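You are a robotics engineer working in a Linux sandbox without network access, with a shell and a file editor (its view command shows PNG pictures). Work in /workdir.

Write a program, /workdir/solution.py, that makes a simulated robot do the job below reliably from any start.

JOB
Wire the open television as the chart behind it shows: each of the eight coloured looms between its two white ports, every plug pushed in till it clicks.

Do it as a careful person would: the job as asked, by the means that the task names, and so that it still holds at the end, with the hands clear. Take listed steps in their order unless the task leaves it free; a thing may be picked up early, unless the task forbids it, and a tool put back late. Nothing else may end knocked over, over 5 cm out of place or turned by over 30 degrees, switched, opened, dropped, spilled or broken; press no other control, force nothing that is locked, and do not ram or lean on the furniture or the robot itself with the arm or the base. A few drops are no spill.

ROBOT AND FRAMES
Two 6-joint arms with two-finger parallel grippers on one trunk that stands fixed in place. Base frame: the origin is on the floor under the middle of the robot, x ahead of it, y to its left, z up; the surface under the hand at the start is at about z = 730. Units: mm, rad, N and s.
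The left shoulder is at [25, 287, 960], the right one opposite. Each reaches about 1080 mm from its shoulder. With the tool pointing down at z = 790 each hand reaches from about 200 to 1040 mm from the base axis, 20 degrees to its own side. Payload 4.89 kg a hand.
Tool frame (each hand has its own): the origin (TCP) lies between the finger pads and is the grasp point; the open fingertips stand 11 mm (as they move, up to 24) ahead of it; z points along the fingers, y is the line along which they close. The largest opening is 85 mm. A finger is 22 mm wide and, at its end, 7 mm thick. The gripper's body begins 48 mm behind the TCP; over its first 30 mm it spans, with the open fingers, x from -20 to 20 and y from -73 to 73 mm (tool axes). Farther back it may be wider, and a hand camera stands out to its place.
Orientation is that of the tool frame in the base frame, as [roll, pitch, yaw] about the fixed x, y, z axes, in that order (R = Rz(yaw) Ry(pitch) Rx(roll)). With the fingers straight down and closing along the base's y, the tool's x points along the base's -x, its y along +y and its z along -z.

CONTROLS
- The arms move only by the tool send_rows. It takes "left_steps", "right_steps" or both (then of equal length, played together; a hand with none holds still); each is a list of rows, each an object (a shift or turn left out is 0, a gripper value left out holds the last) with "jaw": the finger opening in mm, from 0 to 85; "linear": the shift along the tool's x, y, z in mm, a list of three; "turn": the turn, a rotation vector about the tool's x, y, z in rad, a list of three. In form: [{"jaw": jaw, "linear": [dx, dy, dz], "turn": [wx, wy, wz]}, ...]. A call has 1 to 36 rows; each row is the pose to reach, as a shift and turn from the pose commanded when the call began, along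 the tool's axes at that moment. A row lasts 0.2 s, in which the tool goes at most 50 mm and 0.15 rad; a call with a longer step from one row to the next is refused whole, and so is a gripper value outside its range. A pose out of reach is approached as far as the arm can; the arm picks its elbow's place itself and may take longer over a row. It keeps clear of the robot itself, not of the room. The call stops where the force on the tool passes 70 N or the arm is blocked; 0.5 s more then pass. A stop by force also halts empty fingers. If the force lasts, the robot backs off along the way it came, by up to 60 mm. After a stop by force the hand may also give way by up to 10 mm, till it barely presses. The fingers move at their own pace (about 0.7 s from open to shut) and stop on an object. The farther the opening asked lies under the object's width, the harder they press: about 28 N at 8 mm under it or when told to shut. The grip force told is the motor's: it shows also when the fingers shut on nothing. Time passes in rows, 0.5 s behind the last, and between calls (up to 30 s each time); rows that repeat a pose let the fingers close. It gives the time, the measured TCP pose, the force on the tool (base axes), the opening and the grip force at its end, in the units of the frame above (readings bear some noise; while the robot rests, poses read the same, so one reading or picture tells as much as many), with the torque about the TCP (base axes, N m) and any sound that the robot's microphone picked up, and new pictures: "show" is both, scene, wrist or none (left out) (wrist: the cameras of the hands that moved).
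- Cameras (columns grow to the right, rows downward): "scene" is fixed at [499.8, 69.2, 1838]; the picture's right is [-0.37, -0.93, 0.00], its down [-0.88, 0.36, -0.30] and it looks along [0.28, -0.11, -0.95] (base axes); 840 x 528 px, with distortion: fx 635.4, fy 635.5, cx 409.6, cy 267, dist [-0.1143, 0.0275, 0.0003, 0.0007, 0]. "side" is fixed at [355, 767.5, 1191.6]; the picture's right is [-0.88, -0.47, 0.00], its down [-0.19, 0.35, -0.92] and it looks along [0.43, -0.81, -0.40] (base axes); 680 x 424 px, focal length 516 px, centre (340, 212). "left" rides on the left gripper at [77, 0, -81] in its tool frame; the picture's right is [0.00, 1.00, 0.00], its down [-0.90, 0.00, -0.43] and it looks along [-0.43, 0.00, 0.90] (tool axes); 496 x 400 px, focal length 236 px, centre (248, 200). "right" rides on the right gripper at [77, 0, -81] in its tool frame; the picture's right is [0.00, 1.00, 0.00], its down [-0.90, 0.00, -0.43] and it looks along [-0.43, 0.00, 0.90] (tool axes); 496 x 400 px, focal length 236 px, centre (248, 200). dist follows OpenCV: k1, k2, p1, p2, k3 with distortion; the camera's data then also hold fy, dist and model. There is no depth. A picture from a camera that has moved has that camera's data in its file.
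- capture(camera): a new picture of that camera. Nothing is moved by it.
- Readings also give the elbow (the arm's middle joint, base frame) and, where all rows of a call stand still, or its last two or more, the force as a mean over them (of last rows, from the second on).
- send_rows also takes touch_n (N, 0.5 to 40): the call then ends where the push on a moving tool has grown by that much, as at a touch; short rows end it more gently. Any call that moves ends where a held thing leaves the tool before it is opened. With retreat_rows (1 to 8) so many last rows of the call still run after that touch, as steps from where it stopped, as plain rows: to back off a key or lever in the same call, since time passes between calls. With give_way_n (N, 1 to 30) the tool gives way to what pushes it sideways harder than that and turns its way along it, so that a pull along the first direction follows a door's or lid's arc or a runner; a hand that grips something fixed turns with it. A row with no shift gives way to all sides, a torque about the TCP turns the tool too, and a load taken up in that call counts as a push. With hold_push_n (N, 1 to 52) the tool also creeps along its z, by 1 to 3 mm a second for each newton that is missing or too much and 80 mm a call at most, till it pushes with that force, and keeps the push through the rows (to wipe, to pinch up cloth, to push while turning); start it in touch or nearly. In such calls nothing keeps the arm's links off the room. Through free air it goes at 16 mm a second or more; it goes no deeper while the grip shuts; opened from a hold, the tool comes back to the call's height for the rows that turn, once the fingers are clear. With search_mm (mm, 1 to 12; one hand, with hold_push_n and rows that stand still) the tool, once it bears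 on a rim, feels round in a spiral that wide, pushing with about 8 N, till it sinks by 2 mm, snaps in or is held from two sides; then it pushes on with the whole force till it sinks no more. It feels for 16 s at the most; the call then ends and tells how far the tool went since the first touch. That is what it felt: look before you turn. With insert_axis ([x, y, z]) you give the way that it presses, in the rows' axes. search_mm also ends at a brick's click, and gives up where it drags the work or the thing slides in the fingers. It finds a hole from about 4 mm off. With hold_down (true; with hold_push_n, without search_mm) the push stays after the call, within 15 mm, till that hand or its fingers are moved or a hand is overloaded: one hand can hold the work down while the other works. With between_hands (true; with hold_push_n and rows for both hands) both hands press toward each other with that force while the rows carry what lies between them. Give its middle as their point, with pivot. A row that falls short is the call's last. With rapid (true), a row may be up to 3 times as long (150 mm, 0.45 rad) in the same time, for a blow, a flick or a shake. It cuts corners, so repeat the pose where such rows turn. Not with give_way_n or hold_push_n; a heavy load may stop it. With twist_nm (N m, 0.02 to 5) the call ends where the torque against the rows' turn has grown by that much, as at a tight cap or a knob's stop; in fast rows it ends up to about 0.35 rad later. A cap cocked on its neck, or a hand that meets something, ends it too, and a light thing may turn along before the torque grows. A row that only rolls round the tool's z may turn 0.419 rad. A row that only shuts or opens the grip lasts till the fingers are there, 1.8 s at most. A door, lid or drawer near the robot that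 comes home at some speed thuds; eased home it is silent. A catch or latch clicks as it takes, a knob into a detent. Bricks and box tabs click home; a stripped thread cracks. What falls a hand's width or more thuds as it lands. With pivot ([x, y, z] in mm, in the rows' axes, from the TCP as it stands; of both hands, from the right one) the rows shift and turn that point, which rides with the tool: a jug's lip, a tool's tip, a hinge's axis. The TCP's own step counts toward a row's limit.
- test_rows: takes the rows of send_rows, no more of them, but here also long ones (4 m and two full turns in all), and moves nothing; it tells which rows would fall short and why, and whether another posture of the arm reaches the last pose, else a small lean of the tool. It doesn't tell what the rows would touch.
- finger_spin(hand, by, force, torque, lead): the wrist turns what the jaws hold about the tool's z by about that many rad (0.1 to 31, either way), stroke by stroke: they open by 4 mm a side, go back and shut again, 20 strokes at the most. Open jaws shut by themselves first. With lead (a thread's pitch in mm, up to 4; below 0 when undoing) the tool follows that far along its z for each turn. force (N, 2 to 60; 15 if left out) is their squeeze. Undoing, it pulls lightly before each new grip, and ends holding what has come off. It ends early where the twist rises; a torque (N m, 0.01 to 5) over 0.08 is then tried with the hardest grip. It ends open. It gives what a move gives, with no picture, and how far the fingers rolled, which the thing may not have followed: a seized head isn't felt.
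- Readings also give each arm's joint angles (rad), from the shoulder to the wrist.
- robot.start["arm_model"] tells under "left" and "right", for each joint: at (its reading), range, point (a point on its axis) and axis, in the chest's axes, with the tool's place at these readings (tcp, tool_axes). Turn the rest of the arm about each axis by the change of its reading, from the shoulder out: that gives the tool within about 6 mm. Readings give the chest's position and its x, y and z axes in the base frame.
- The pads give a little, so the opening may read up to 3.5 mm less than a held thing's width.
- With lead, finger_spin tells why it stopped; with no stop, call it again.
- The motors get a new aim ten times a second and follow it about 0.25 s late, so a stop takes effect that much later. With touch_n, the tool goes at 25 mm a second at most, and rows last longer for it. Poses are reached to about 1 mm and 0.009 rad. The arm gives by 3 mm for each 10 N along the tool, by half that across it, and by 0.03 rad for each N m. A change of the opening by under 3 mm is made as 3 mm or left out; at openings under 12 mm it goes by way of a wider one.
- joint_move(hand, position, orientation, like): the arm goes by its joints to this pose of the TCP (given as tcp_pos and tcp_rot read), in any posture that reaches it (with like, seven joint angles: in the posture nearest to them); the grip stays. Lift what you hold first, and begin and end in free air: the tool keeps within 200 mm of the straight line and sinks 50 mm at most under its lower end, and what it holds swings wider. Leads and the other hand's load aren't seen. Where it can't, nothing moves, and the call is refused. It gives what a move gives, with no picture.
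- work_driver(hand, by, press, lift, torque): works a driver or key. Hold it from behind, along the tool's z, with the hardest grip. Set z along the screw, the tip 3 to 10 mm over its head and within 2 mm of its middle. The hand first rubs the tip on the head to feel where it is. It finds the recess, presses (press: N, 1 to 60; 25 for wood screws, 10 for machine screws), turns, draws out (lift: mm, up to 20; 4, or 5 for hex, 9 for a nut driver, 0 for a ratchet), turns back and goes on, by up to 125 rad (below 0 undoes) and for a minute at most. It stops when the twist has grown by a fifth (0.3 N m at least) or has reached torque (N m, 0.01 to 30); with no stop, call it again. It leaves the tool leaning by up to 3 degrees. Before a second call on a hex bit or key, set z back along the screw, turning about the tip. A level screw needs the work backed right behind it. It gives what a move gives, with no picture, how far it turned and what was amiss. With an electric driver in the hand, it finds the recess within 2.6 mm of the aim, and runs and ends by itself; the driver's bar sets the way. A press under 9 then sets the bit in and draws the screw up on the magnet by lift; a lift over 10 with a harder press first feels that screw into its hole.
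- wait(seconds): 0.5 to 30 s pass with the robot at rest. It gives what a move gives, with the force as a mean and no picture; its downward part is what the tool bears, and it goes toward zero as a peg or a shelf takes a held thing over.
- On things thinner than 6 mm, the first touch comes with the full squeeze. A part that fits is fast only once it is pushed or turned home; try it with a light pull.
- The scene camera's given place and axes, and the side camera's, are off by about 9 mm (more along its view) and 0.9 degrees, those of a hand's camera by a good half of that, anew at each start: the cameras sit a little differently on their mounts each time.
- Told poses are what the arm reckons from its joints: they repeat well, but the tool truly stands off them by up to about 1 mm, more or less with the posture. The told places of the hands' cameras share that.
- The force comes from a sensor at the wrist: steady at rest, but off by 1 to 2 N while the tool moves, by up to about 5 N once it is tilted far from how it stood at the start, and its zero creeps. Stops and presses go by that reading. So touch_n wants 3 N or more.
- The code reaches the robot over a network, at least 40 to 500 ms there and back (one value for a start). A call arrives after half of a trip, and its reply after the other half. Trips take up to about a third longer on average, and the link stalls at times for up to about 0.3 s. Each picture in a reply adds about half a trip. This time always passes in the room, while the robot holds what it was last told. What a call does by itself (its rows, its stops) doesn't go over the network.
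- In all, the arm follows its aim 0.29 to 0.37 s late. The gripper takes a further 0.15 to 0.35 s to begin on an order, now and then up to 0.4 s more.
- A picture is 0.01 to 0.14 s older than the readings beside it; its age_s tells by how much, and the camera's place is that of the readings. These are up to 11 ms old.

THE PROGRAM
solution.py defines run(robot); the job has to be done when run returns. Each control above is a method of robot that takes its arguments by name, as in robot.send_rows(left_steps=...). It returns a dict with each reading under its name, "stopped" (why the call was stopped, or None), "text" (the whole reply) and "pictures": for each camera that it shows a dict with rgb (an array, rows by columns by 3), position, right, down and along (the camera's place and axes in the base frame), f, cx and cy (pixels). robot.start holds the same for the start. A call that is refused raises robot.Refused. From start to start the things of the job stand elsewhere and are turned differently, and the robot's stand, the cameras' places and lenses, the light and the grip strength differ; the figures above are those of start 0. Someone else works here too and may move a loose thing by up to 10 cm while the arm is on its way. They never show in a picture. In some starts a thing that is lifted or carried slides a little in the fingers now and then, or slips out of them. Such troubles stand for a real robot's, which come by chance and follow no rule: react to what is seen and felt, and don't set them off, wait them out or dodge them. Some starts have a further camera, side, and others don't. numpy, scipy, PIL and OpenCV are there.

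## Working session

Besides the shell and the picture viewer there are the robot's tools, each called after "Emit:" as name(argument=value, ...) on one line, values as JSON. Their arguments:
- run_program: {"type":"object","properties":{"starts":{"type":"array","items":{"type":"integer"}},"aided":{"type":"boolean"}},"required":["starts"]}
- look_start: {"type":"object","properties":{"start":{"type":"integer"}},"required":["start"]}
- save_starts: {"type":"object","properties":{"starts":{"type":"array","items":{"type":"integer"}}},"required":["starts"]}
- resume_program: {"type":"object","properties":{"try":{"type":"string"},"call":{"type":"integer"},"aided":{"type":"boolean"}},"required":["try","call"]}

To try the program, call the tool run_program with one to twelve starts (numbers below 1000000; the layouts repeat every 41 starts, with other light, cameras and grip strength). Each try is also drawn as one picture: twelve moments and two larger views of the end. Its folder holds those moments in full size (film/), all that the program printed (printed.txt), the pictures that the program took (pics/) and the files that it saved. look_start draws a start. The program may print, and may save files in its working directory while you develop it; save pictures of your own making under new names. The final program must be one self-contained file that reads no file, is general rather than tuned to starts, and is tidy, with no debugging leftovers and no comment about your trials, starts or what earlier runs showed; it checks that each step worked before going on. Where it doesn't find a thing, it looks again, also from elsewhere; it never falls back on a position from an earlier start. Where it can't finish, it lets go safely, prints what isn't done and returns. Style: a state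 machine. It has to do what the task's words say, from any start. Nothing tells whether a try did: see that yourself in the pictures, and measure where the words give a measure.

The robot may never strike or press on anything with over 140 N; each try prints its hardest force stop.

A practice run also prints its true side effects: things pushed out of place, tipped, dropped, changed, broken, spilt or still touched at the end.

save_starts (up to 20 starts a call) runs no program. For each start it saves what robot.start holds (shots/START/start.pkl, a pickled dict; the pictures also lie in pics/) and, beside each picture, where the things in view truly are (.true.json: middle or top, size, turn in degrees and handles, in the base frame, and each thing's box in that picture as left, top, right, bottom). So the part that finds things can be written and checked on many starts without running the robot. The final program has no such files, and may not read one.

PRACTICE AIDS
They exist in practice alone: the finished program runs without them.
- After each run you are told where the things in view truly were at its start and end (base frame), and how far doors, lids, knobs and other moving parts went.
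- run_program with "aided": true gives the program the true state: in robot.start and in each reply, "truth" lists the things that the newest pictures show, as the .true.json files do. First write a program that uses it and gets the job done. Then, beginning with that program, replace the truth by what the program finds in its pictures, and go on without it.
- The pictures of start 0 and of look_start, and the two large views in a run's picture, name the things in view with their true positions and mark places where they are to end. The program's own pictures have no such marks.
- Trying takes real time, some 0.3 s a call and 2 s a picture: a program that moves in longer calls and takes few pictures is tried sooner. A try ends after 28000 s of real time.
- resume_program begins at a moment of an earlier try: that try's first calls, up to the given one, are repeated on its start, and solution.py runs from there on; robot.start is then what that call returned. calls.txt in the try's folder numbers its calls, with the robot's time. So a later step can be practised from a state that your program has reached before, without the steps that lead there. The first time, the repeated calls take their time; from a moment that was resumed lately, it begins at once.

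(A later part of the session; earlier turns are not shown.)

```bash
cd /workdir/dev; cat parts/p7.py parts/p8.py
```

```text
# --------------------------------------------------------------- obstacles

WRIST_RADII = (62.0, 62.0, 58.0)


@lru_cache(maxsize=None)
def gripper_spheres(jaw):
    """Middles and radii: points on the fingers, balls for body and camera."""
    weights = [(np.outer((1 - u, u), np.outer((1 - v, v), (1 - w, w)))).ravel()
               for u in (0, 0.33, 0.66) for v in (0, 0.5, 1) for w in (0, 1)]
    points = np.vstack([np.array(weights) @ piece for piece in finger_pieces(jaw)])
    balls = np.array([(0, 0, -95, 42), (0, 0, -135, 46), (0, 0, -180, 46),
                      (82, 0, -92, 34), (50, 0, -125, 28)], float)
    return np.vstack([points, balls[:, :3]]), np.r_[np.zeros(len(points)), balls[:, 3]]


def fixed_boxes():
    """The room and the set as boxes, each a frame and its half sizes.  The
    floors are sunk a little, since the fingertips work right above them."""
    x0, x1, y0, y1 = CASE
    rim = [((x0, PAN_AREA[0], y0, y1), BENCH, PAN), ((PAN_AREA[1], x1, y0, y1), BENCH, PAN),
           ((x0, x1, y0, PAN_AREA[2]), BENCH, PAN), ((x0, x1, PAN_AREA[3], y1), BENCH, PAN)]
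    room = [(BENCH_AREA, 0, BENCH - 6), (CASE, BENCH, PAN - 6),
            ((BACK_WALL, 900, -900, 900), 0, 2500), ((-900, 900, -900, RIGHT_WALL), 0, 2500)]
    for (x0, x1, y0, y1), foot, top in (*SOLIDS, *rim, *room):
        low, high = np.array([x0, y0, foot]), np.array([x1, y1, top])
        yield frame((low + high) / 2), (high - low) / 2
    chart = frame((CHART_FOOT, 0, BENCH), pitch=np.arctan(CHART_SLOPE))
    yield chart @ frame((40, 0, 165)), np.array([40, CHART_HALF + 3, 165])


class Obstacles:
    """All that a hand has to keep clear of."""

    def __init__(self, layout, apart_from=None):
        plugs = [(loom, seat) for loom in LOOMS for seat in layout.seats(loom)]
        plugs += [(plug.loom, plug.frame) for plug in layout.plugs if plug is not apart_from]
        boxes = [*fixed_boxes(), *[(place, (PLUG_NOSE, loom.width / 2, PLUG_HALF))
                                   for loom, place in plugs]]
        self.inverses = inv(np.array([place for place, _ in boxes]))
        self.halves = np.array([half for _, half in boxes], float)

    def gap(self, hand, tool, jaw):
        """How near the hand and the wrist come to anything."""
        middles, radii = gripper_spheres(round(jaw))
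        middles = np.vstack([apply(tool, middles), hand.posture(tool)[3]])
        local = self.inverses[:, :3, :3] @ middles.T + self.inverses[:, :3, 3:]
        outside = np.maximum(np.abs(local) - self.halves[..., None], 0)
        gaps = np.sqrt((outside ** 2).sum(axis=1).min(axis=0))
        return (gaps - np.r_[radii, WRIST_RADII]).min()

    def cost(self, hand, tool, jaw):
        """Nothing where the hand has room; infinite where it cannot be."""
        if not hand.reaches(tool):
            return np.inf
        gap = self.gap(hand, tool, jaw)
        return np.inf if gap < 1 else 0.4 * max(0.0, 4.5 - gap)

    def passes(self, hand, waypoints, jaw, gap=1.0):
        return all(self.gap(hand, tool, jaw) >= gap for tool in hand.path(waypoints, 25))


# ------------------------------------------------------------------- grips

# Leans of the hand against a plug, with what they cost, and its rolls.
LEANS = {0: 0, 0.17: 0.25, -0.17: 0.2, 0.33: 0.8, -0.33: 0.6, 0.52: 1.5, -0.52: 1.3,
         0.72: 1.7, -0.68: 2.6, 0.92: 2.6}
ROLLS = (0, 0.1, -0.1, 0.2, -0.2, 0.35, -0.35, 0.5, -0.5, 0.65, -0.65, 0.8, -0.8)
FACES_COST = 5.0
TIP_GAP = 1.0
RELEASE_PLAY = 8.0


@dataclass(eq=False)
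class Grip:
    """How a hand takes a piece of a loom: a plug, or a spot on the cord."""
    hand: Hand
    loom: Loom
    plug: Plug | None
    piece: np.ndarray
    tool: np.ndarray
    jaw: float
    cost: float

    def __post_init__(self):
        """The pads bring the piece in line with themselves."""
        self.held = inv(self.tool) @ self.piece
        if self.plug:
            self.held = centred(self.held)

    @property
    def width(self):
        return self.loom.width if self.plug else CORD

    def carrying(self, piece):
        """The tool's frame when the piece is at this one."""
        return piece @ inv(self.held)


def centred(held):
    """A plug's frame in the tool, once it lies flat between the pads."""
    across = np.array([0, np.sign(held[1, 1]), 0])
    along = held[:3, 0] * (1, 0, 1) / np.hypot(held[0, 0], held[2, 0])
    result = frame(held[:3, 3] * (1, 0, 1))
    result[:3, :3] = np.transpose([along, across, np.cross(along, across)])
    return result


def along_pads(tool):
    """The steepest way up that runs along the pads."""
    way = UP - tool[2, 1] * tool[:3, 1]
    return way / norm(way)


def tip_corners(jaw):
    return box_corners((-11, 11), (-jaw / 2 - 7, jaw / 2 + 7), (fingertip(jaw),))


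def leaning(yaw, lean, roll, camera_ahead):
    """A tool frame whose fingers lean toward yaw, the camera on either side."""
    tool = tool_frame((0, 0, 0), yaw, lean, roll)
    return tool @ frame(yaw=np.pi) if camera_ahead else tool


@lru_cache(maxsize=None)
def finger_place(loom, lean, camera_ahead, lift):
    """The tool in a plug's frame: the tips lift above its underside, and as
    far forward as leaves the port free."""
    tool = leaning(0, lean, 0, camera_ahead)
    tip = fingertip(loom.width)
    x, z = np.mgrid[-11:11.1:1.0, tip - 30:tip + 0.1:1.0]
    face = apply(tool, np.dstack([x, 0 * x, z]).reshape(-1, 3))
    rise = lift - PLUG_HALF - face[:, 2].min()
    front = face[face[:, 2] + rise < PORT_TOP - PORT_AXIS + 2, 0].max()
    return shifted(tool, (PLUG_SHOULDER - 3.2 - front, 0, rise))


def bite(plug, tool):
    """The share of a plug's sides that the pads cover, on the poorer side."""
    half = plug.loom.width / 2
    sides = np.stack(np.meshgrid(np.arange(PLUG_REAR + 1, PLUG_SHOULDER, 2), (-half, half),
                                 np.arange(0.5 - PLUG_HALF, PLUG_HALF), indexing="ij"), -1)
    x, _, z = np.moveaxis(apply(inv(tool) @ plug.frame, sides), -1, 0)
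    return ((np.abs(x) < 11) & (z < fingertip(2 * half))).mean(axis=(0, 2)).min()


def over_floor(tool, jaws, floor):
    """The tool, raised so that the fingertips stay above a height."""
    lowest = min(apply(tool, tip_corners(jaw))[:, 2].min() for jaw in jaws)
    return shifted(tool, max(0.0, floor - lowest) * UP)


def cords_in_reach(layout, loom, tool, jaw, piece):
    """How many points of cords lie where the fingers come down and shut."""
    count = 0
    for other, cord in layout.cords.items():
        if other is loom:
            cord = cord[norm(cord - piece[:3, 3], axis=1) > 36]
        local = apply(inv(tool), cord)
        count += np.sum((np.abs(local[:, 0]) < 14) & (np.abs(local[:, 1]) < jaw / 2 + 10)
                        & (local[:, 2] < fingertip(jaw) + 7))
    return count


def plug_grips(layout, plug, hands):
    """The ways to take a plug by its sides, or by its faces if it is tipped."""
    loom, obstacles = plug.loom, Obstacles(layout, plug)
    place = frame(plug.frame[:3, 3], yaw_of(plug.frame), pitch_of(plug.frame))
    floor, tilt = floor_height(*place[:2, 3]), roll_of(plug.frame)
    rolls = [(roll, 3 * abs(roll) + 12 * max(0.0, abs(tilt - roll) - 0.1), True)
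             for roll in ROLLS if abs(tilt - roll) < 0.4]
    if abs(tilt) > 0.6:
        rolls.append((0, FACES_COST, False))
    for hand, lean, ahead in itertools.product(hands, LEANS, (False, True)):
        best = None
        for (roll, cost, by_sides), play in itertools.product(rolls, (13, 7)):
            cost, jaw = cost + LEANS[lean] + 0.08 * (13 - play), loom.width + play
            if best and best.cost <= cost:
                continue
            rolled, lift = place @ frame(roll=roll), -round(8 * abs(lean))
            deep = rolled @ finger_place(loom, lean, ahead, lift)
            tool = over_floor(deep, (jaw, loom.width), floor + (0 if roll else TIP_GAP))
            if cords_in_reach(layout, loom, tool, jaw, place):
                tool = over_floor(tool, (jaw,), floor + CORD + 0.6)
                cost += 0.4
            lift = round(lift + (tool - deep)[2, 3], 1)
            if lift > 12:
                continue
            tool = rolled @ finger_place(loom, lean, ahead, lift)
            if not hand.reaches(tool, -30):
                break
            if by_sides:
                cost += np.interp(bite(plug, tool), (0, 0.25, 0.5), (9, 1, 0))
            cost += obstacles.cost(hand, tool, jaw)
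            if cost < (best.cost if best else np.inf):
                best = Grip(hand, loom, plug, place, tool, jaw, cost)
        if best:
            yield best


def cord_grips(layout, loom, hands):
    """The ways to take a cord, if need be at a slant, near a loose end."""
    cord, obstacles = layout.cords.get(loom, ()), Obstacles(layout)
    spots = [(index, 1) for index in range(len(cord) - 14, 24, -8)]
    if not layout.seats(loom):
        spots = spots[:6] + [(index, -1) for index in range(14, min(60, len(cord) - 6), 8)]
    for (index, way), hand in itertools.product(spots, hands):
        shown = layout.labels[layout.cells(cord[index - 4:index + 5])]
        if np.mean(shown == LOOMS.index(loom)) < 0.5:
            continue
        piece = frame(cord[index], bearing_of(way * (cord[index + 5] - cord[index - 5])))
        remote = CELL * (len(cord) - index if way > 0 else index)
        grips = []
        for lean, skew, ahead in itertools.product(
                (0, 0.3, -0.3, 0.55, -0.55, 0.8, -0.8), (0, 0.4, -0.4, 0.75, -0.75), (False, True)):
            cost = 0.015 * remote + 2 * abs(lean) + 2 * abs(skew)
            if grips and cost > min(grip.cost for grip in grips):
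                continue
            jaw = 13 + (22 if lean else 30) * abs(skew)
            tool = leaning(yaw_of(piece) + skew, lean, 0, ahead)
            corners = apply(tool, tip_corners(CORD))
            lowest = corners[corners[:, 2] < corners[:, 2].min() + 0.1].mean(axis=0)
            tool = shifted(tool, cord[index] - lowest + (0.3 - CORD / 2) * UP)
            cost += obstacles.cost(hand, tool, jaw)
            if np.isfinite(cost):
                cost += 3 * bool(cords_in_reach(layout, loom, tool, jaw, piece))
                grips.append(Grip(hand, loom, None, piece, tool, jaw, cost))
        yield from sorted(grips, key=lambda grip: grip.cost)[:2]


# ---------------------------------------------------------------- planning

HOVER_SHORT, HOVER_HEIGHT = 12.0, 14.0
OVER_PLUGS, OVER_PARTS = 794.0, 816.0
HANG_BEHIND, LAY_DRAG = 80.0, 28.0
STRIP = -45.0
SHIFT_COST, TRANSFER_COST = 5.0, 3.0


@dataclass
class Leg:
    """A stretch of a route, as frames of the piece that is held.  While the
    loom hangs free, the hand may tilt and turn as its arm needs."""
    frames: list
    hanging: bool = False


@dataclass
class Plan:
    """Carry a piece to a port, or, without a port, put it down elsewhere."""
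    grip: Grip
    legs: list
    port: Port | None
    cost: float

    def tools(self, leg):
        hand = self.grip.hand
        return [hand.stretched(self.grip.carrying(piece)) for piece in leg.frames]


def hover(port):
    return shifted(port.seat(HOVER_SHORT), HOVER_HEIGHT * UP)


def at_height(piece, height):
    return frame((*piece[:2, 3], height), yaw_of(piece))


def sweep(start, goal, turn):
    """Frames from start to goal that turn by the given angle."""
    return [frame(start[:3, 3] + share * (goal - start)[:3, 3], yaw_of(start) + share * turn)
            for share in np.linspace(0, 1, int(abs(turn) / 0.7) + 2)]


def bending(anchor, piece):
    """The angle through which a cord turns from a seated plug to a piece."""
    chord = bearing_of((piece - anchor)[:2, 3] + 15 * heading(yaw_of(anchor))[:2])
    return wrap(chord - yaw_of(anchor) - np.pi) + wrap(yaw_of(piece) - chord)


def shortfall(distances, wanted):
    return float(np.maximum(1 - np.asarray(distances) / wanted, 0).max())


class Planner:
    """Finds the cheapest next step for one loom."""

    def __init__(self, layout, loom, failures):
        self.layout, self.loom, self.failures = layout, loom, failures
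        self.anchor = next(iter(layout.seats(loom)), None)
        self.covers = list(layout.covers(loom).values())
        self.room, self.cord_room = layout.room(loom)
        self.obstacles = Obstacles(layout)
        self.lays = {}

    def best(self, hands, near=None, shifts_done=0):
        """With near, only grips close to that frame are considered."""
        def usable(grips):
            grips = [grip for grip in grips if near is None or distance(grip.piece, near) < 30]
            for grip in grips:
                grip.cost += self.drawback(grip)
            return grips

        grips = usable(grip for plug in self.layout.loose(self.loom)
                       for grip in plug_grips(self.layout, plug, hands))
        plan = self.first_feasible(self.insertions(grips))
        surcharge = 2.0 * shifts_done
        if plan is None or plan.cost > TRANSFER_COST + surcharge:
            plan = self.first_feasible(self.transfers(grips, TRANSFER_COST + surcharge), plan)
        if plan is None or plan.cost > SHIFT_COST + surcharge:
            grips += usable(cord_grips(self.layout, self.loom, hands))
            plan = self.first_feasible(self.shifts(grips, SHIFT_COST + surcharge), plan)
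        return plan

    def drawback(self, grip):
        """The cost of a grip that failed before, or that would draw most of
        the loom through under another."""
        failed = sum(0.6 + (norm(difference(old.tool, grip.tool) * (1, 1, 1, 60, 60, 60)) < 8)
                     for old in self.failures
                     if old.loom is grip.loom and distance(old.piece, grip.piece) < 15)
        under = sum(1 - min(1, norm((point - grip.piece[:3, 3])[:2]) / self.loom.span)
                    for point in self.covers)
        return 2.0 * failed + 2.5 * under

    def first_feasible(self, options, rival=None):
        """Options are a cost, a grip, a port and a function for the legs."""
        for cost, grip, port, legs in sorted(options, key=lambda option: option[0])[:400]:
            if cost >= (rival.cost if rival else np.inf):
                break
            plan = Plan(grip, legs(), port, cost)
            if self.feasible(plan):
                return plan
        return rival

    def feasible(self, plan):
        """Whether the arm can follow without unwinding or meeting anything."""
        grip, hand = plan.grip, plan.grip.hand
        tools = [shifted(grip.tool, 10 * UP)]
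        for leg in plan.legs:
            for tool in plan.tools(leg):
                turn = hand.coordinates(tool)[3] - hand.coordinates(tools[-1])[3]
                if not hand.reaches(tool, -70 if leg.hanging else 0):
                    return False
                if abs(turn) > 2.2 and not leg.hanging:
                    return False
                tools.append(tool)
        return Obstacles(self.layout, grip.plug).passes(hand, tools, grip.width)

    def insertions(self, grips):
        for grip, port in itertools.product(grips, self.layout.open_ports(self.loom)):
            places = port.seat(1.5), port.seat(HOVER_SHORT)
            cost = grip.cost + max(self.obstacles.cost(grip.hand, grip.carrying(place),
                                                       grip.width + RELEASE_PLAY)
                                   for place in places)
            if not grip.hand.reaches(grip.carrying(hover(port))) or cost == np.inf:
                continue
            if norm(difference(port.seat(2), grip.piece)[:3] / (4.5, 2, 2)) < 1:
                yield cost - 2, grip, port, list
            elif self.anchor is not None:
                turn = bending(self.anchor, port.seat()) - bending(self.anchor, grip.piece)
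                for extra, height, loop in ((0, OVER_PLUGS, 0), (0.2, OVER_PARTS, 0),
                                            (4, OVER_PARTS, -2 * np.pi * np.sign(turn))):
                    yield (cost + extra, grip, port,
                           partial(self.lead, grip, hover(port), turn + loop, height))
            else:
                for extra, end in self.lays_for(port):
                    yield cost + extra, grip, port, partial(self.lay, grip, end, hover(port))

    def transfers(self, grips, cost):
        """Lay a free loom on the pan, where either hand can take it."""
        if self.anchor is not None:
            return
        for x, y, yaw in itertools.product((-60, -35), np.arange(-180, 181, 30),
                                           (LEFTWARD, RIGHTWARD)):
            goal = frame((x, y, PAN + PLUG_HALF + 1), yaw)
            extra = (self.landing_cost(goal, 0.97 * self.loom.span)
                     + self.resting_cost(goal) + 0.002 * abs(y))
            for grip in grips if extra < 3 else ():
                if grip.hand.reaches(grip.carrying(goal)):
                    legs = partial(self.lay, grip, shifted(goal, 15 * UP), goal)
                    yield cost + extra + grip.cost, grip, None, legs

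    def shifts(self, grips, cost):
        """Draw a piece a short way, to where its plug will lie free."""
        for grip in sorted(grips, key=lambda grip: grip.cost)[:8]:
            for extra, goal in self.resting_places(grip, grip.piece, (35, 60, 90, 120))[:12]:
                turn = wrap(yaw_of(goal) - yaw_of(grip.piece))
                height = max(grip.piece[2, 3], goal[2, 3]) + 22
                yield cost + extra + grip.cost, grip, None, partial(self.lead, grip, goal, turn, height)

    def resting_places(self, grip, start, ways):
        """Where a held piece could be put down, with costs, cheapest first."""
        places = []
        ends = [inv(grip.piece) @ plug.frame for plug in self.layout.loose(self.loom)]
        end = min(ends, key=lambda end: norm(end[:2, 3]), default=frame((30, 0, 0)))
        if grip.plug or norm(end[:2, 3]) > 0.6 * self.loom.span:
            end = np.eye(4)
        rest = (PLUG_HALF if grip.plug else CORD / 2) + 1.5
        for way, angle, turn in itertools.product(ways, np.arange(0, 6.2, 0.52), (0, 0.6, -0.6)):
            x, y, _ = start[:3, 3] + way * heading(angle)
            goal = frame((x, y, floor_height(x, y) + rest), yaw_of(start) + turn)
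            if self.anchor is not None and not (
                    0.3 < distance(goal @ end, self.anchor) / self.loom.span < 0.85):
                continue
            backward = max(0.0, -np.cos(angle - yaw_of(start)))
            cost = (self.resting_cost(goal @ end) + 0.5 * self.resting_cost(goal) + 0.8 * abs(turn)
                    + way * (0.004 + 0.02 * backward) + 2 * (goal[2, 3] < start[2, 3] - 25))
            if self.room[self.layout.cells(goal[:3, 3])] > 12:
                places.append((cost, goal))
        return sorted(places, key=lambda place: place[0])

    def resting_cost(self, plug):
        """How badly a plug would lie here for being taken up again."""
        x, y, _ = plug[:3, 3]
        cells = self.layout.cells(apply(plug, [(-12, 0, 0), (4, 0, 0)]))
        half = self.loom.width / 2
        remote = 0 if within(PAN_AREA, x, y) else max(0, abs(y) - 350) + max(0, x - 60)
        return (5 * shortfall(self.room[cells], half + 20) + 0.03 * remote
                + 2.5 * shortfall(self.cord_room[cells], half + 12))

    def landing_cost(self, end, length, twist=0.0):
        """How well a loom lands that is laid in a line behind this frame, if
        its far plug comes to rest that far behind, turned by the twist."""
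        def behind(length):
            return end @ frame((-length, 0, 0))

        touch = behind(0.97 * self.loom.span + LAY_DRAG)
        if not within(PAN_AREA, *touch[:2, 3], -5):
            return np.inf
        line = self.layout.cells([behind(way)[:3, 3] for way in np.arange(30, length, 8)])
        near_plug = self.layout.cells([behind(length - way)[:3, 3] for way in (25, 35, 45)])
        return (max(self.resting_cost(behind(length + error) @ frame(yaw=np.pi + twist))
                    for error in (-6, 6))
                + 5 * shortfall(self.room[self.layout.cells(touch[:3, 3])], 20)
                + 1.5 * shortfall(self.room[line], 8)
                + 0.8 * shortfall(self.cord_room[near_plug], 6))

    def lays_for(self, port):
        """The best frames at which to end laying a loom toward a port.  The
        turn into the port bends the cord, which draws the far plug nearer."""
        if port not in self.lays:
            options, span = [], self.loom.span
            for turn, short, beyond in itertools.product(
                    np.arange(-1.75, 1.76, 0.07), (24, 36, 48), (0, 25)):
                end = frame(port.seat(short)[:3, 3] + 22 * UP, port.inward + turn)
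                end = end @ frame((beyond, 0, 0))
                x, y, _ = apply(inv(end), port.seat()[:3, 3])
                chord = span * (1 - 0.075 * turn ** 2)
                length = min(np.sqrt(chord ** 2 - y ** 2) - x, span)
                cost = 0.25 * abs(turn) + 0.008 * (short - 24) + 0.02 * beyond
                options.append((cost + self.landing_cost(end, length, 0.25 * turn), end))
            self.lays[port] = sorted(options, key=lambda option: option[0])[:8]
        return self.lays[port]

    def lead(self, grip, goal, turn, height):
        """A low route for an end whose loom stays on the floor."""
        across = sweep(at_height(grip.piece, height), at_height(goal, height), turn)
        return [Leg([shifted(grip.piece, 12 * UP), *across, goal])]

    def lay(self, grip, end, goal):
        """Peel the loom off the floor, carry it hanging over the strip, and
        lay it down in a line behind the end frame."""
        span, start = self.loom.span, grip.piece
        drop = span - 28
        others = [plug for plug in self.layout.loose(self.loom) if plug is not grip.plug]
        tail = (others[0].frame if others else start @ frame((-span, 0, 0)))[:3, 3]
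        stretch = norm((start[:3, 3] - tail)[:2])
        way = heading(bearing_of(start[:3, 3] - tail))

        def arc(foot, way, yaw, length, share):
            reach = length - (length - HANG_BEHIND) * share ** 2
            return frame(foot + reach * way + drop * share * UP, yaw)

        lift = [shifted(start, 12 * UP)]
        lift += [arc(tail, way, yaw_of(start), max(stretch, HANG_BEHIND), share)
                 for share in (0.35, 0.7, 1)]
        foot = end @ frame((-0.97 * span - LAY_DRAG, 0, 0))
        foot = at_height(foot, PAN + PLUG_HALF)[:3, 3]
        down = [arc(foot, end[:3, 0], yaw_of(end), 0.97 * span + LAY_DRAG, share)
                for share in (1.1, 0.85, 0.6, 0.35)]
        height = OVER_PARTS + drop
        hub = frame((STRIP, np.clip(start[1, 3], -230, 230), height), yaw_of(start))
        travel = [at_height(lift[-1], height), hub, at_height(down[0], height)]
        turn = wrap(yaw_of(goal) - yaw_of(end))
        finish = sweep(end, at_height(goal, end[2, 3]), turn) + [goal]
        return [Leg(lift, True), Leg(travel, True), Leg(down + finish)]
```

```bash
cd /workdir/dev; cat parts/p5.py parts/p6.py; cat tail.py mk.sh
```

```text
# ------------------------------------------------------- seeing the plugs

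STRIP_FROM, STRIP_TO = -2.45, 2.9
BEVEL = 0.2


def plug_boxes(loom):
    """The low and high corners of a plug's body and of its nose."""
    half = loom.width / 2
    return np.array([[(PLUG_REAR, -half, -PLUG_HALF), (PLUG_SHOULDER, half, PLUG_HALF)],
                     [(PLUG_SHOULDER, 1.5 - half, -NOSE_HALF),
                      (PLUG_NOSE, half - 1.5, NOSE_HALF)]])


def crossings(points, eye, box):
    """Whether each point's line of sight meets a box before or behind it."""
    sight = points - eye + 1e-6
    near, far = (box[0] + 0.05 - eye) / sight, (box[1] - 0.05 - eye) / sight
    enter = np.minimum(near, far).max(axis=1)
    meets = enter < np.maximum(near, far).min(axis=1)
    return meets & (enter < 1), meets & (enter >= 1)


def plug_edges(loom, eye, with_strips):
    """A plug's edges as they show from an eye, given in the plug's frame,
    and which of their points are in sight."""
    edges, axes = Edges(), np.eye(3)
    boxes = plug_boxes(loom) + [[[BEVEL], [-BEVEL]], [[0], [0]]]
    for box, (i, j, k) in itertools.product(boxes, ((0, 1, 2), (1, 2, 0), (2, 0, 1))):
        for high_j, high_k in itertools.product((0, 1), (0, 1)):
            start = box[0].copy()
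            start[[j, k]] = box[high_j, j], box[high_k, k]
            end = start + axes[i] * (box[1, i] - box[0, i])
            faces = axes[[j, k]] * [[2 * high_j - 1], [2 * high_k - 1]]
            facing = faces @ (eye - start) / norm(eye - start)
            if facing.max() > 0 and not 0 < facing.min() < 0.2:
                edges.add(start + axes[i], end - axes[i], -faces[facing.argmin()],
                          ANY if facing.min() > 0 else OUTLINE, spacing=1.2)
    top = np.sign(eye[2]) * PLUG_HALF
    pitch = loom.width / (loom.pins + 1)
    for y in (np.arange(loom.pins) - (loom.pins - 1) / 2) * pitch:
        if with_strips:
            for x in (STRIP_FROM, STRIP_TO):
                edges.add((x, y - 0.1, top), (x, y + 0.1, top), axes[0], ANY)
    edges.close()
    visible = np.ones(len(edges.points), bool)
    for box in boxes:
        before, behind = crossings(edges.points, eye, box)
        visible &= ~before
        edges.kind[behind] = ANY
    x, y, z = edges.points.T
    wires = (x < PLUG_REAR + 0.5) & (np.abs(y) < loom.width / 2 - 1.5) & (z * top < 0)
    return edges, visible & ~wires


def match_plug(colours, loom, plug, reach, held=False):
    view = colours.view
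    eye = apply(inv(plug), view.camera[:3, 3])
    edges, visible = plug_edges(loom, eye, norm(eye) < 210 and reach <= 2)
    if not held:
        visible &= view.shows(apply(plug, edges.points))
    return match_edges(view, edges, visible, inv(view.camera) @ plug, reach,
                       colours.likeness(loom))


def fit_plug(pictures, loom, guess, slack, reaches=(3, 2, 1.5, 1.5), held=False):
    """Refine a plug's frame in one or more pictures.  Also gives the share
    of its edges that were met."""
    plug = guess
    for reach in reaches:
        found = [(match_plug(colours, loom, plug, reach, held),
                  inv(colours.view.camera)) for colours in pictures]
        plug = guess @ nudge(solve_step(
            lambda step: np.concatenate([matches.misses(camera @ guess @ nudge(step))
                                         for matches, camera in found]),
            slack, scale=reach / 2.5))
    met = sum(matches.share_met(camera @ plug) * matches.sought
              for matches, camera in found)
    return plug, met / max(sum(matches.sought for matches, _ in found), 40)


def plug_evidence(colours, loom):
    """An image: +1 for the loom, -1 for anything else, 0 where hidden."""
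    own = np.uint8(colours.likeness(loom) > 0.45)
    own = cv2.morphologyEx(own, cv2.MORPH_CLOSE, np.ones((5, 5), np.uint8))
    evidence = np.float32(own) * 2 - 1
    evidence[colours.floor == HIDDEN] *= 0.3
    evidence[colours.view.clear == 0] = 0
    return evidence


def plug_pattern(view, loom, plug, corner, size):
    """How a plug, the wires behind it and the ground around it would count."""
    body, nose = (box_corners(*box.T) for box in plug_boxes(loom))
    half = loom.width / 2
    around = box_corners((PLUG_REAR - 3, PLUG_NOSE + 7), (-half - 3, half + 3), (-5, 5))
    wake = box_corners((PLUG_REAR - 9, PLUG_REAR), (1 - half, half - 1), (-5, 3))
    wires = np.vstack([box_corners((PLUG_REAR,), (3 - half, half - 3), (0, 2)),
                       box_corners((PLUG_REAR - 9,), (-1, 1), (-1, 1))])
    strips = box_corners((STRIP_FROM - 0.5, STRIP_TO + 0.5), (1 - half, half - 1), (PLUG_HALF,))
    pattern = np.zeros((size, size), np.float32)
    for corners, value in ((around, -0.7), (wake, 0), (wires, 0.7), (nose, 1), (body, 1),
                           (strips, 0)):
        outline = view.project(apply(plug, corners)) - corner
        cv2.fillConvexPoly(pattern, cv2.convexHull(np.int32(outline * 8)), value, shift=3)
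    return pattern


def cord_behind(colours, loom, plug):
    """How much more of the loom's colour trails behind a plug than ahead."""
    radius, angle = np.mgrid[17:36:3.0, -0.5:0.51:0.04]
    fan = np.dstack([radius * np.cos(angle), radius * np.sin(angle), 0 * angle - 2])
    behind, ahead = (
        np.minimum(colours.view.read(colours.likeness(loom), apply(plug, fan * (way, 1, 1)))
                   .max(axis=1), 0.5).mean() for way in (-1, 1))
    return 2 * (behind - ahead)


def seek_plug(colours, loom, spot, evidence, radius=9.0):
    """The best frame for a plug that lies near a spot, and how well its
    outline agrees with the picture."""
    view = colours.view
    middle = np.array([spot[0], spot[1], floor_height(*spot[:2]) + PLUG_HALF])
    scale, centre = view.scale(middle), view.project(middle)
    half, play = int(34 * scale), int(radius * scale)
    size = 2 * half + 1
    area = cv2.warpAffine(evidence, np.c_[np.eye(2), half + play - centre],
                          (size + 2 * play,) * 2)
    trials = []
    for yaw in np.radians(np.arange(0, 360, 10)):
        pattern = plug_pattern(view, loom, frame(middle, yaw), centre - half, size)
        scores = cv2.matchTemplate(area, pattern, cv2.TM_CCORR) / np.abs(pattern).sum()
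        _, score, _, place = cv2.minMaxLoc(scores)
        plug = frame(view.locate(*(centre + place - play), middle[2]), yaw)
        trials.append((score + 0.2 * cord_behind(colours, loom, plug), plug, score))
    return max(trials, key=lambda trial: trial[0])[1:]


def colour_agrees(view, loom, plug):
    """Whether the plain part of a plug's top has this loom's colour."""
    patch = box_corners((-10.5, -8, -5.5), (-3, 0, 3), (np.sign(plug[2, 2]) * PLUG_HALF,))
    if abs(roll_of(plug)) > np.pi / 4:
        patch = box_corners((-9, -4, 1), (np.sign(plug[2, 1]) * loom.width / 2,), (-2, 0, 2))
    seen = np.median(view.read(view.rgb, apply(plug, patch)), axis=0) * view.hand.gain

    def unlikeness(other):
        colours = np.add(other.colour, np.linspace(0, SHEENS[1], 4)[:, None])
        tint = np.arcsinh(chroma(seen) / 0.6) - np.arcsinh(chroma(colours) / 0.6)
        light = 0.5 * np.log((seen.sum() + 1) / colours.sum(axis=1))
        return norm(np.c_[tint, light], axis=1).min()

    return unlikeness(loom) < min(map(unlikeness, LOOMS)) + 0.08


def plug_corners(loom, plug, margin=0.0):
    half = loom.width / 2 + margin
    return apply(plug, box_corners((PLUG_REAR - margin, PLUG_NOSE + margin),
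                                   (-half, half), (-PLUG_HALF, PLUG_HALF)))


def in_sight(view, loom, plug, margin):
    return (view.shows(plug_corners(loom, plug, margin)).all()
            and view.scale(plug[:3, 3]) > COARSEST_SCALE)


@dataclass(eq=False)
class Plug:
    """A loose plug, as last seen."""
    loom: Loom
    frame: np.ndarray
    score: float


def plug_candidates(colours, loom, taken):
    """What could be plugs of a loom, apart from those at the frames that are
    taken.  A plug is thicker than its cord."""
    view, evidence = colours.view, plug_evidence(colours, loom)
    thickness = cv2.distanceTransform(np.uint8(evidence > 0), cv2.DIST_L2, 5) / colours.scale
    thickness[(colours.floor == HIDDEN) | (colours.scale < COARSEST_SCALE)] = 0
    for _ in range(5):
        _, peak, _, pixel = cv2.minMaxLoc(thickness)
        if peak < 3.4:
            break
        spot, scale = colours.spots[pixel[::-1]], colours.scale[pixel[::-1]]
        cv2.circle(thickness, pixel, int(15 * scale), 0, -1)
        if any(distance(frame(spot), other) < 22 for other in taken):
            continue
        guess, score = seek_plug(colours, loom, spot, evidence, 11)
        if score > 0.28:
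            plug, met = fit_plug([colours], loom, guess, [2, 2, 0.1, 1e-3, 1e-3, 0.1], (2, 1.5))
            if score + met > 0.65 and colour_agrees(view, loom, plug):
                yield Plug(loom, plug, score + met)


def find_plugs(colours, looms, taken):
    """The plugs that a picture shows whole, the clearest first."""
    found = []
    candidates = [plug for loom in looms for plug in plug_candidates(colours, loom, taken)]
    for plug in sorted(candidates, key=lambda plug: -plug.score):
        if all(distance(plug.frame, other.frame) > (24 if other.loom is plug.loom else 11)
               for other in found):
            found.append(plug)
    return [plug for plug in found if in_sight(colours.view, plug.loom, plug.frame, 2)]


def measure_plug(pictures, loom, near):
    """A plug's place and tilt from two close pictures; None if it is gone."""
    found = [seek_plug(colours, loom, near[:3, 3], plug_evidence(colours, loom), 14)
             for colours in pictures]
    if min(score for _, score in found) < 0.3:
        return None
    eyes = [colours.view.camera[:3, 3] for colours in pictures]
    rays = [(plug[:3, 3] - eye) / norm(plug[:3, 3] - eye)
            for (plug, _), eye in zip(found, eyes)]
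    across = [np.eye(3) - np.outer(ray, ray) for ray in rays]
    middle = np.linalg.solve(sum(across), sum(a @ eye for a, eye in zip(across, eyes)))
    best, score = max(found, key=lambda entry: entry[1])

    def fit(guess):
        return fit_plug(pictures, loom, guess, [3, 3, 1.5, 0.15, 0.1, 0.15])

    fits = [fit(best)] + [fit(frame(middle, yaw_of(best), pitch)) for pitch in (0, -0.2, 0.2)]
    if max(met for _, met in fits) < 0.75:
        for tilts in itertools.product((-0.3, 0, 0.3), (-0.6, -0.2, 0, 0.2, 0.6),
                                       (0, -0.45, 0.45, -1.1, 1.1, np.pi / 2)):
            plug, met = fit(frame(middle, yaw_of(best) + tilts[0], *tilts[1:]))
            fits.append((plug, met - 0.1))
    plug, met = max(fits, key=lambda entry: entry[1])
    if met < 0.3 or not colour_agrees(pictures[-1].view, loom, plug):
        return None
    return Plug(loom, plug, score + met)



def stands_out(pictures, loom, port):
    """How far a plug stands out of its port; infinite if it is not there."""
    seat, results = port.seat(), []
    for colours in pictures:
        if in_sight(colours.view, loom, seat, 0) and colours.view.scale(seat[:3, 3]) > 1.05:
            plug, met = fit_plug([colours], loom, seat, [3, 0.4, 0.2, 0.02, 0.02, 0.05],
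                                 (6, 4, 2, 1.5))
            there = met > 0.2 and colour_agrees(colours.view, loom, plug)
            results.append(-difference(seat, plug)[0] if there else np.inf)
    return min(results, default=0.0)


# -------------------------------------------------------------- the layout

CELL = 1.5


class Layout:
    """What is known of the looms: the ports that are filled, the loose plugs,
    a map of the colours on the floor, and the cords traced on that map."""

    def __init__(self):
        x, y = np.mgrid[BENCH_AREA[0]:BENCH_AREA[1]:CELL,
                        BENCH_AREA[2]:BENCH_AREA[3]:CELL]
        self.points = np.dstack([x, y, floor_height(x, y) + CORD / 2])
        self.floor = np.where(within(CASE, x, y), ON_PAN, ON_BENCH)
        self.bare = (within(PAN_AREA, x, y) | ~within(CASE, x, y))
        self.bare &= within(BENCH_AREA, x, y, -CELL)
        for rectangle, _, _ in SOLIDS:
            self.bare &= ~within(rectangle, x, y)
        self.labels = np.full(x.shape, UNSEEN)
        self.seated, self.plugs, self.cords = set(), [], {}

    def cells(self, points):
        index = np.rint((np.asarray(points)[..., :2] - self.points[0, 0, :2]) / CELL)
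        index = np.clip(index, 0, np.subtract(self.labels.shape, 1)).astype(int)
        return index[..., 0], index[..., 1]

    def seats(self, loom):
        return [port.seat() for port in loom.ports if port in self.seated]

    def open_ports(self, loom):
        return [port for port in loom.ports if port not in self.seated]

    def loose(self, loom):
        return [plug for plug in self.plugs if plug.loom is loom]

    def ends(self, loom):
        return self.seats(loom) + [plug.frame for plug in self.loose(loom)]

    def add(self, plug):
        """A new sighting replaces older ones at that place, and the poorest
        if the loom would have more than two plugs."""
        rivals = [old for old in self.loose(plug.loom)
                  if distance(old.frame, plug.frame) > 24]
        rivals = sorted([plug, *rivals], key=lambda rival: -rival.score)
        self.plugs = [old for old in self.plugs if old.loom is not plug.loom]
        self.plugs += rivals[:len(self.open_ports(plug.loom))]

    def forget(self, loom):
        self.plugs = [plug for plug in self.plugs if plug.loom is not loom]
        self.labels[self.labels == LOOMS.index(loom)] = UNSEEN

    def update(self, colours):
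        view = colours.view
        floor, labels = (view.read(np.int16(image), self.points, cv2.INTER_NEAREST)
                         for image in (colours.floor, colours.labels))
        seen = (floor == self.floor) & (view.scale(self.points) > COARSEST_SCALE)
        self.labels[seen] = labels[seen]
        self.plugs = [plug for plug in self.plugs
                      if not in_sight(view, plug.loom, plug.frame, 5)]
        for plug in find_plugs(colours, filter(self.open_ports, LOOMS),
                               [port.seat() for port in self.seated]):
            self.add(plug)

    def trace_cords(self):
        self.cords = {loom: self.trace(loom) for loom in LOOMS if self.ends(loom)}

    def trace(self, loom):
        """The points of a cord from its first known end to the other, or as
        far as it can be followed."""
        own = self.labels == LOOMS.index(loom)
        middle = np.minimum(ndimage.gaussian_filter(np.float32(own), 0.8) / 0.8, 1)
        toll = (1 + (1 - middle) * np.where(self.labels == NO_LOOM, 9, 3)).ravel()
        width = own.shape[1]
        steps = {1: 1.0, width - 1: 1.41, width: 1.0, width + 1: 1.41}
        graph = sparse.diags([(toll[:-k] + toll[k:]) * length * CELL / 2
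                              for k, length in steps.items()], list(steps), format="csr")
        roots = [np.ravel_multi_index(self.cells(apply(end, (PLUG_REAR - 2, 0, 0))), own.shape)
                 for end in self.ends(loom)]
        costs, previous = dijkstra(graph, False, roots[0], True, limit=5 * loom.span)
        points = self.points.reshape(-1, 3)
        if len(roots) > 1 and np.isfinite(costs[roots[1]]):
            path = [roots[1]]
        else:
            gain = norm(points - points[roots[0]], axis=1) - 0.3 * costs
            path = [gain.argmax()]
        while previous[path[-1]] >= 0:
            path.append(previous[path[-1]])
        return ndimage.gaussian_filter1d(points[path[::-1]], 2, axis=0, mode="nearest")

    def outline(self, loom):
        """Points along a loom's cord and over its plugs."""
        x, y = np.mgrid[PLUG_REAR:PLUG_NOSE:2.0, 2 - loom.width / 2:loom.width / 2 - 1:2.0]
        face = np.dstack([x, y, 0 * x]).reshape(-1, 3)
        return np.vstack([self.cords.get(loom, np.empty((0, 3))),
                          *[apply(end, face) for end in self.ends(loom)]])

    def covering(self, upper, lower):
        """The point at which one loom lies on another, if it does.  Where
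        two looms meet, the upper one's colour shows."""
        one, other = self.outline(upper), self.outline(lower)
        meet = cdist(one[:, :2], other[:, :2]) < 2
        points = np.vstack([one[meet.any(axis=1)], other[meet.any(axis=0)]])
        above, below = (self.labels[self.cells(points)] == LOOMS.index(loom)
                        for loom in (upper, lower))
        return points[above].mean(axis=0) if above.sum() > 1.5 * below.sum() + 1 else None

    def covers(self, loom):
        """The unwired looms that lie on this one, and where they do."""
        points = {other: self.covering(other, loom) for other in LOOMS
                  if other is not loom and self.open_ports(other)}
        return {other: point for other, point in points.items() if point is not None}

    def room(self, loom):
        """Two maps of distances: to the nearest solid thing or plug of
        another loom, and to the nearest cord of another loom."""
        plugs, cords = np.ones((2, *self.labels.shape), bool)
        for other in LOOMS:
            for end in self.seats(other) if other is loom else self.ends(other):
                plugs[self.cells(plug_corners(other, end))] = False
            if other is not loom and other in self.cords:
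                cords[self.cells(self.cords[other])] = False
        return [CELL * cv2.distanceTransform(np.uint8(free), cv2.DIST_L2, 5)
                for free in (plugs & self.bare, cords)]




# ======================= practice tail =======================
import pickle, time, traceback, copy
np.set_printoptions(suppress=True, precision=2, linewidth=200)
_LOG = open('log.txt', 'w'); _N = dict(call=0, view=0, t=0.0, state='')
def log(*a):
    print(f"[{_N['call']} {_N['t']:.0f}s]", *a, file=_LOG, flush=True)
def _rpy(T): return np.degrees(Rotation.from_matrix(T[:3, :3]).as_euler('ZYX'))
def _pose(T): return f'{T[:3,3].round(1)}{_rpy(T).round(1)}'
class _Spy:
    def __init__(s, robot): s.robot = robot; s.start = robot.start; s.Refused = robot.Refused; s.truth = []
    def send_rows(s, **k):
        _N['call'] += 1; r = s.robot.send_rows(**k); _N['t'] = r['time']; s.last = r; return r
    def capture(s, **k):
        _N['call'] += 1; r = s.robot.capture(**k); s.truth = r.get('truth', []); return r
_send, _look = Hand.send, Hand.look
def _send2(h, rows, **o):
    f0 = h.force; ok = _send(h, rows, **o); r = h.robot.last
    if h.stopped or r.get('heard') or _N['state'] in ('INSERT', 'GRASP', 'PUT_DOWN', 'ALIGN', 'CARRY', 'RELEASE', 'TURN_OVER'):
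        c = h.coordinates(h.tool)
        log('   ', h.side[0], len(rows), ' '.join(f'{k[:5]}{v}' for k, v in o.items() if k != 'insert_axis'), c[:3].round(1), np.degrees(c[3:]).round(1), 'F', h.force.round(1), 'jaw', h.jaw, r.get('heard') or '', (h.stopped or '').split('): ')[-1][:50], *[l[-22:] for l in r['text'].split('\n') if 'first touch' in l])
    return ok
def _look2(h):
    v = _look(h); _N['view'] += 1
    pickle.dump(dict(side=h.side, rgb=np.uint8(v.rgb), lens=v.lens, tool=v.tool_in_base, jaw=v.jaw, truth=h.robot.truth), open('v%03d_%s.pkl' % (_N['view'], _N['state']), 'wb'))
    if _N['state'] not in ('CALIBRATE',): log('    view', _N['view'], h.side[0], v.tool[:3, 3].round())
    return v
Hand.send, Hand.look = _send2, _look2
def _wrap(name, show):
    f = globals()[name]
    def g(*a, **k):
        r = f(*a, **k); show(r, *a, **k); return r
    globals()[name] = g
def _truth(h, loom, P):
    ts = [t for t in h.robot.truth if t['name'] == loom.name + ' plug']
    if not ts: return ''
    t = min(ts, key=lambda t: norm(apply(h.base_to_tv, t['centre']) - P[:3, 3]))
    return f"TRUE d{(apply(h.base_to_tv, t['centre']) - P[:3, 3]).round(1)} yaw{t.get('yaw', 0) + 90} tilt{t.get('tilt')}"
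_wrap('measure_plug', lambda r, pics, loom, near: log('    measured', r and (_pose(r.frame), float(round(r.score, 2)), _truth(pics[0].view.hand, loom, r.frame))))
def _held(r, pics, loom, guess, slack, reaches=(), held=False):
    if held: log('    held', slack[0], difference(guess, r[0]) * (1, 1, 1, 57, 57, 57), round(r[1], 2), _truth(pics[0].view.hand, loom, r[0]))
_wrap('fit_plug', _held)
_wrap('register', lambda r, v, *a: _N['state'] == 'ALIGN' and log('    register', difference(np.eye(4), v.correction) * (1, 1, 1, 57, 57, 57), r.sought, round(r.share_met(inv(v.camera)), 2)))
_wrap('calibrate', lambda r, *a: log('    miss', round(r, 2)))
_wrap('stands_out', lambda r, pics, loom, port: log('    out', loom.name, port.name, round(r, 2)))
def _desc(p):
    if p is None: return None
    g = p.grip; c = g.hand.coordinates(g.tool); e = p.legs[-1].frames if p.legs else [g.piece] * 2
    return f"{g.loom.name} {g.hand.side[0]} {'plug' if g.plug else 'cord'} {_pose(g.piece)} tool{np.degrees(c[3:]).round()} jaw{g.jaw:.0f} b{bite(g.plug, g.tool) if g.plug else 0:.2f} gc{g.cost:.1f} -> {p.port.name if p.port else e[-1][:2,3].round()} lay{np.degrees(yaw_of(e[1])):.0f} c{p.cost:.1f}"
_Spy.__reduce__ = lambda s: (dict, ())
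def _snapshot(w, state):
    L = w.layout
    d = dict(hands=[{k: v for k, v in vars(h).items() if k != 'robot'} for h in w.hands], hand=w.hands.index(w.hand), labels=np.int8(L.labels),
             seated=[(i, j) for i, l in enumerate(LOOMS) for j, p in enumerate(l.ports) if p in L.seated], plugs=[(LOOMS.index(p.loom), p.frame, p.score) for p in L.plugs],
             plain={k: copy.deepcopy(v) for k, v in vars(w).items() if isinstance(v, (int, float, list, bool)) and k not in ('hands', 'failures')},
             failures=[(LOOMS.index(g.loom), g.piece, g.tool) for g in w.failures],
             counters={k: {LOOMS.index(l): n for l, n in v.items()} for k, v in vars(w).items() if isinstance(v, Counter)}, state=state.name, n=dict(_N))
    import zlib
    open('s%04d_%s.pk' % (_N['call'], state.name), 'wb').write(zlib.compress(pickle.dumps(d)))
def _restore(path, robot):
    import zlib
    d = pickle.loads(zlib.decompress(open(path, 'rb').read())); w = Wiring.__new__(Wiring); w.hands = []
    for v in d['hands']:
        h = Hand.__new__(Hand); vars(h).update(v); h.robot = robot; w.hands.append(h)
    w.hand = w.hands[d['hand']]; L = w.layout = Layout(); L.labels = d['labels'].astype(int)
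    L.seated = {LOOMS[i].ports[j] for i, j in d['seated']}; L.plugs = [Plug(LOOMS[i], f, s) for i, f, s in d['plugs']]
    w.plan_made = None; vars(w).update(d['plain']); w.failures = [Grip(None, LOOMS[i], None, p, t, 0, 0) for i, p, t in d.get('failures', [])]
    for k, v in d['counters'].items(): setattr(w, k, Counter({LOOMS[i]: n for i, n in v.items()}))
    _N.update(d['n']); return w, State[d['state']]
RESUME = None; STOP = lambda w, state: False; HOOK = None
def run(robot):
    robot = _Spy(robot); t0 = time.time(); cpu = time.process_time(); notes = []
    w, state = _restore(RESUME, robot) if RESUME else (Wiring(robot), State.FIND_SET)
    try:
        while state and not STOP(w, state):
            if state in (State.SURVEY, State.PLAN, State.VERIFY): _snapshot(w, state)
            _N['state'] = state.name; log(state.name, len(w.layout.seated), w.stale if state is State.SURVEY else '')
            new = (HOOK and HOOK(w, state)) or w.step(state)
            if state is State.CALIBRATE: pickle.dump((w.hands[0].base_to_tv, [(h.mount, h.gain) for h in w.hands]), open('cal.pkl', 'wb'))
            if state is State.SURVEY: log('    plugs', ' '.join(f'{p.loom.name}{p.frame[:2,3].round()}{p.score:.1f}' for p in w.layout.plugs))
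            if state in (State.PLAN, State.INSPECT) and new in (State.INSPECT, State.GRASP): log('    plan', _desc(w.plan_made))
            usual = dict(FIND_SET='CALIBRATE', CALIBRATE='SURVEY', SURVEY='PLAN', PLAN='INSPECT VERIFY', INSPECT='GRASP', GRASP='CARRY', CARRY='ALIGN', ALIGN='INSERT', INSERT='RELEASE', PUT_DOWN='RELEASE', TURN_OVER='RELEASE', RELEASE='SURVEY', VERIFY='FINISH')
            if state is State.CARRY and new is State.RELEASE and not w.plan_made.port and w.holds(w.plan_made.grip):
                notes.append(f"{_N['call']}:shift({w.plan_made.grip.loom.name})"); log('!!', notes[-1])
            elif new and new.name not in usual.get(state.name, new.name):
                notes.append(f"{_N['call']}:{state.name}>{new.name}({w.plan_made.grip.loom.name if w.plan_made else ''})"); log('!!', notes[-1])
            state = new
    except Exception:
        log(traceback.format_exc()); print(traceback.format_exc()[-900:])
    s = f"seated {len(w.layout.seated)} sim {_N['t']:.0f}s real {time.time()-t0:.0f}s cpu {time.process_time()-cpu:.0f}s " + ' '.join(notes)
    log('END', s); print(s[:900])
#!/bin/bash
# mk.sh [extra python lines]
cd /workdir; cat dev/parts/p?.py dev/tail.py > solution.py; [ -n "$1" ] && echo "$1" >> solution.py
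python -c "import ast;ast.parse(open('solution.py').read())"
```

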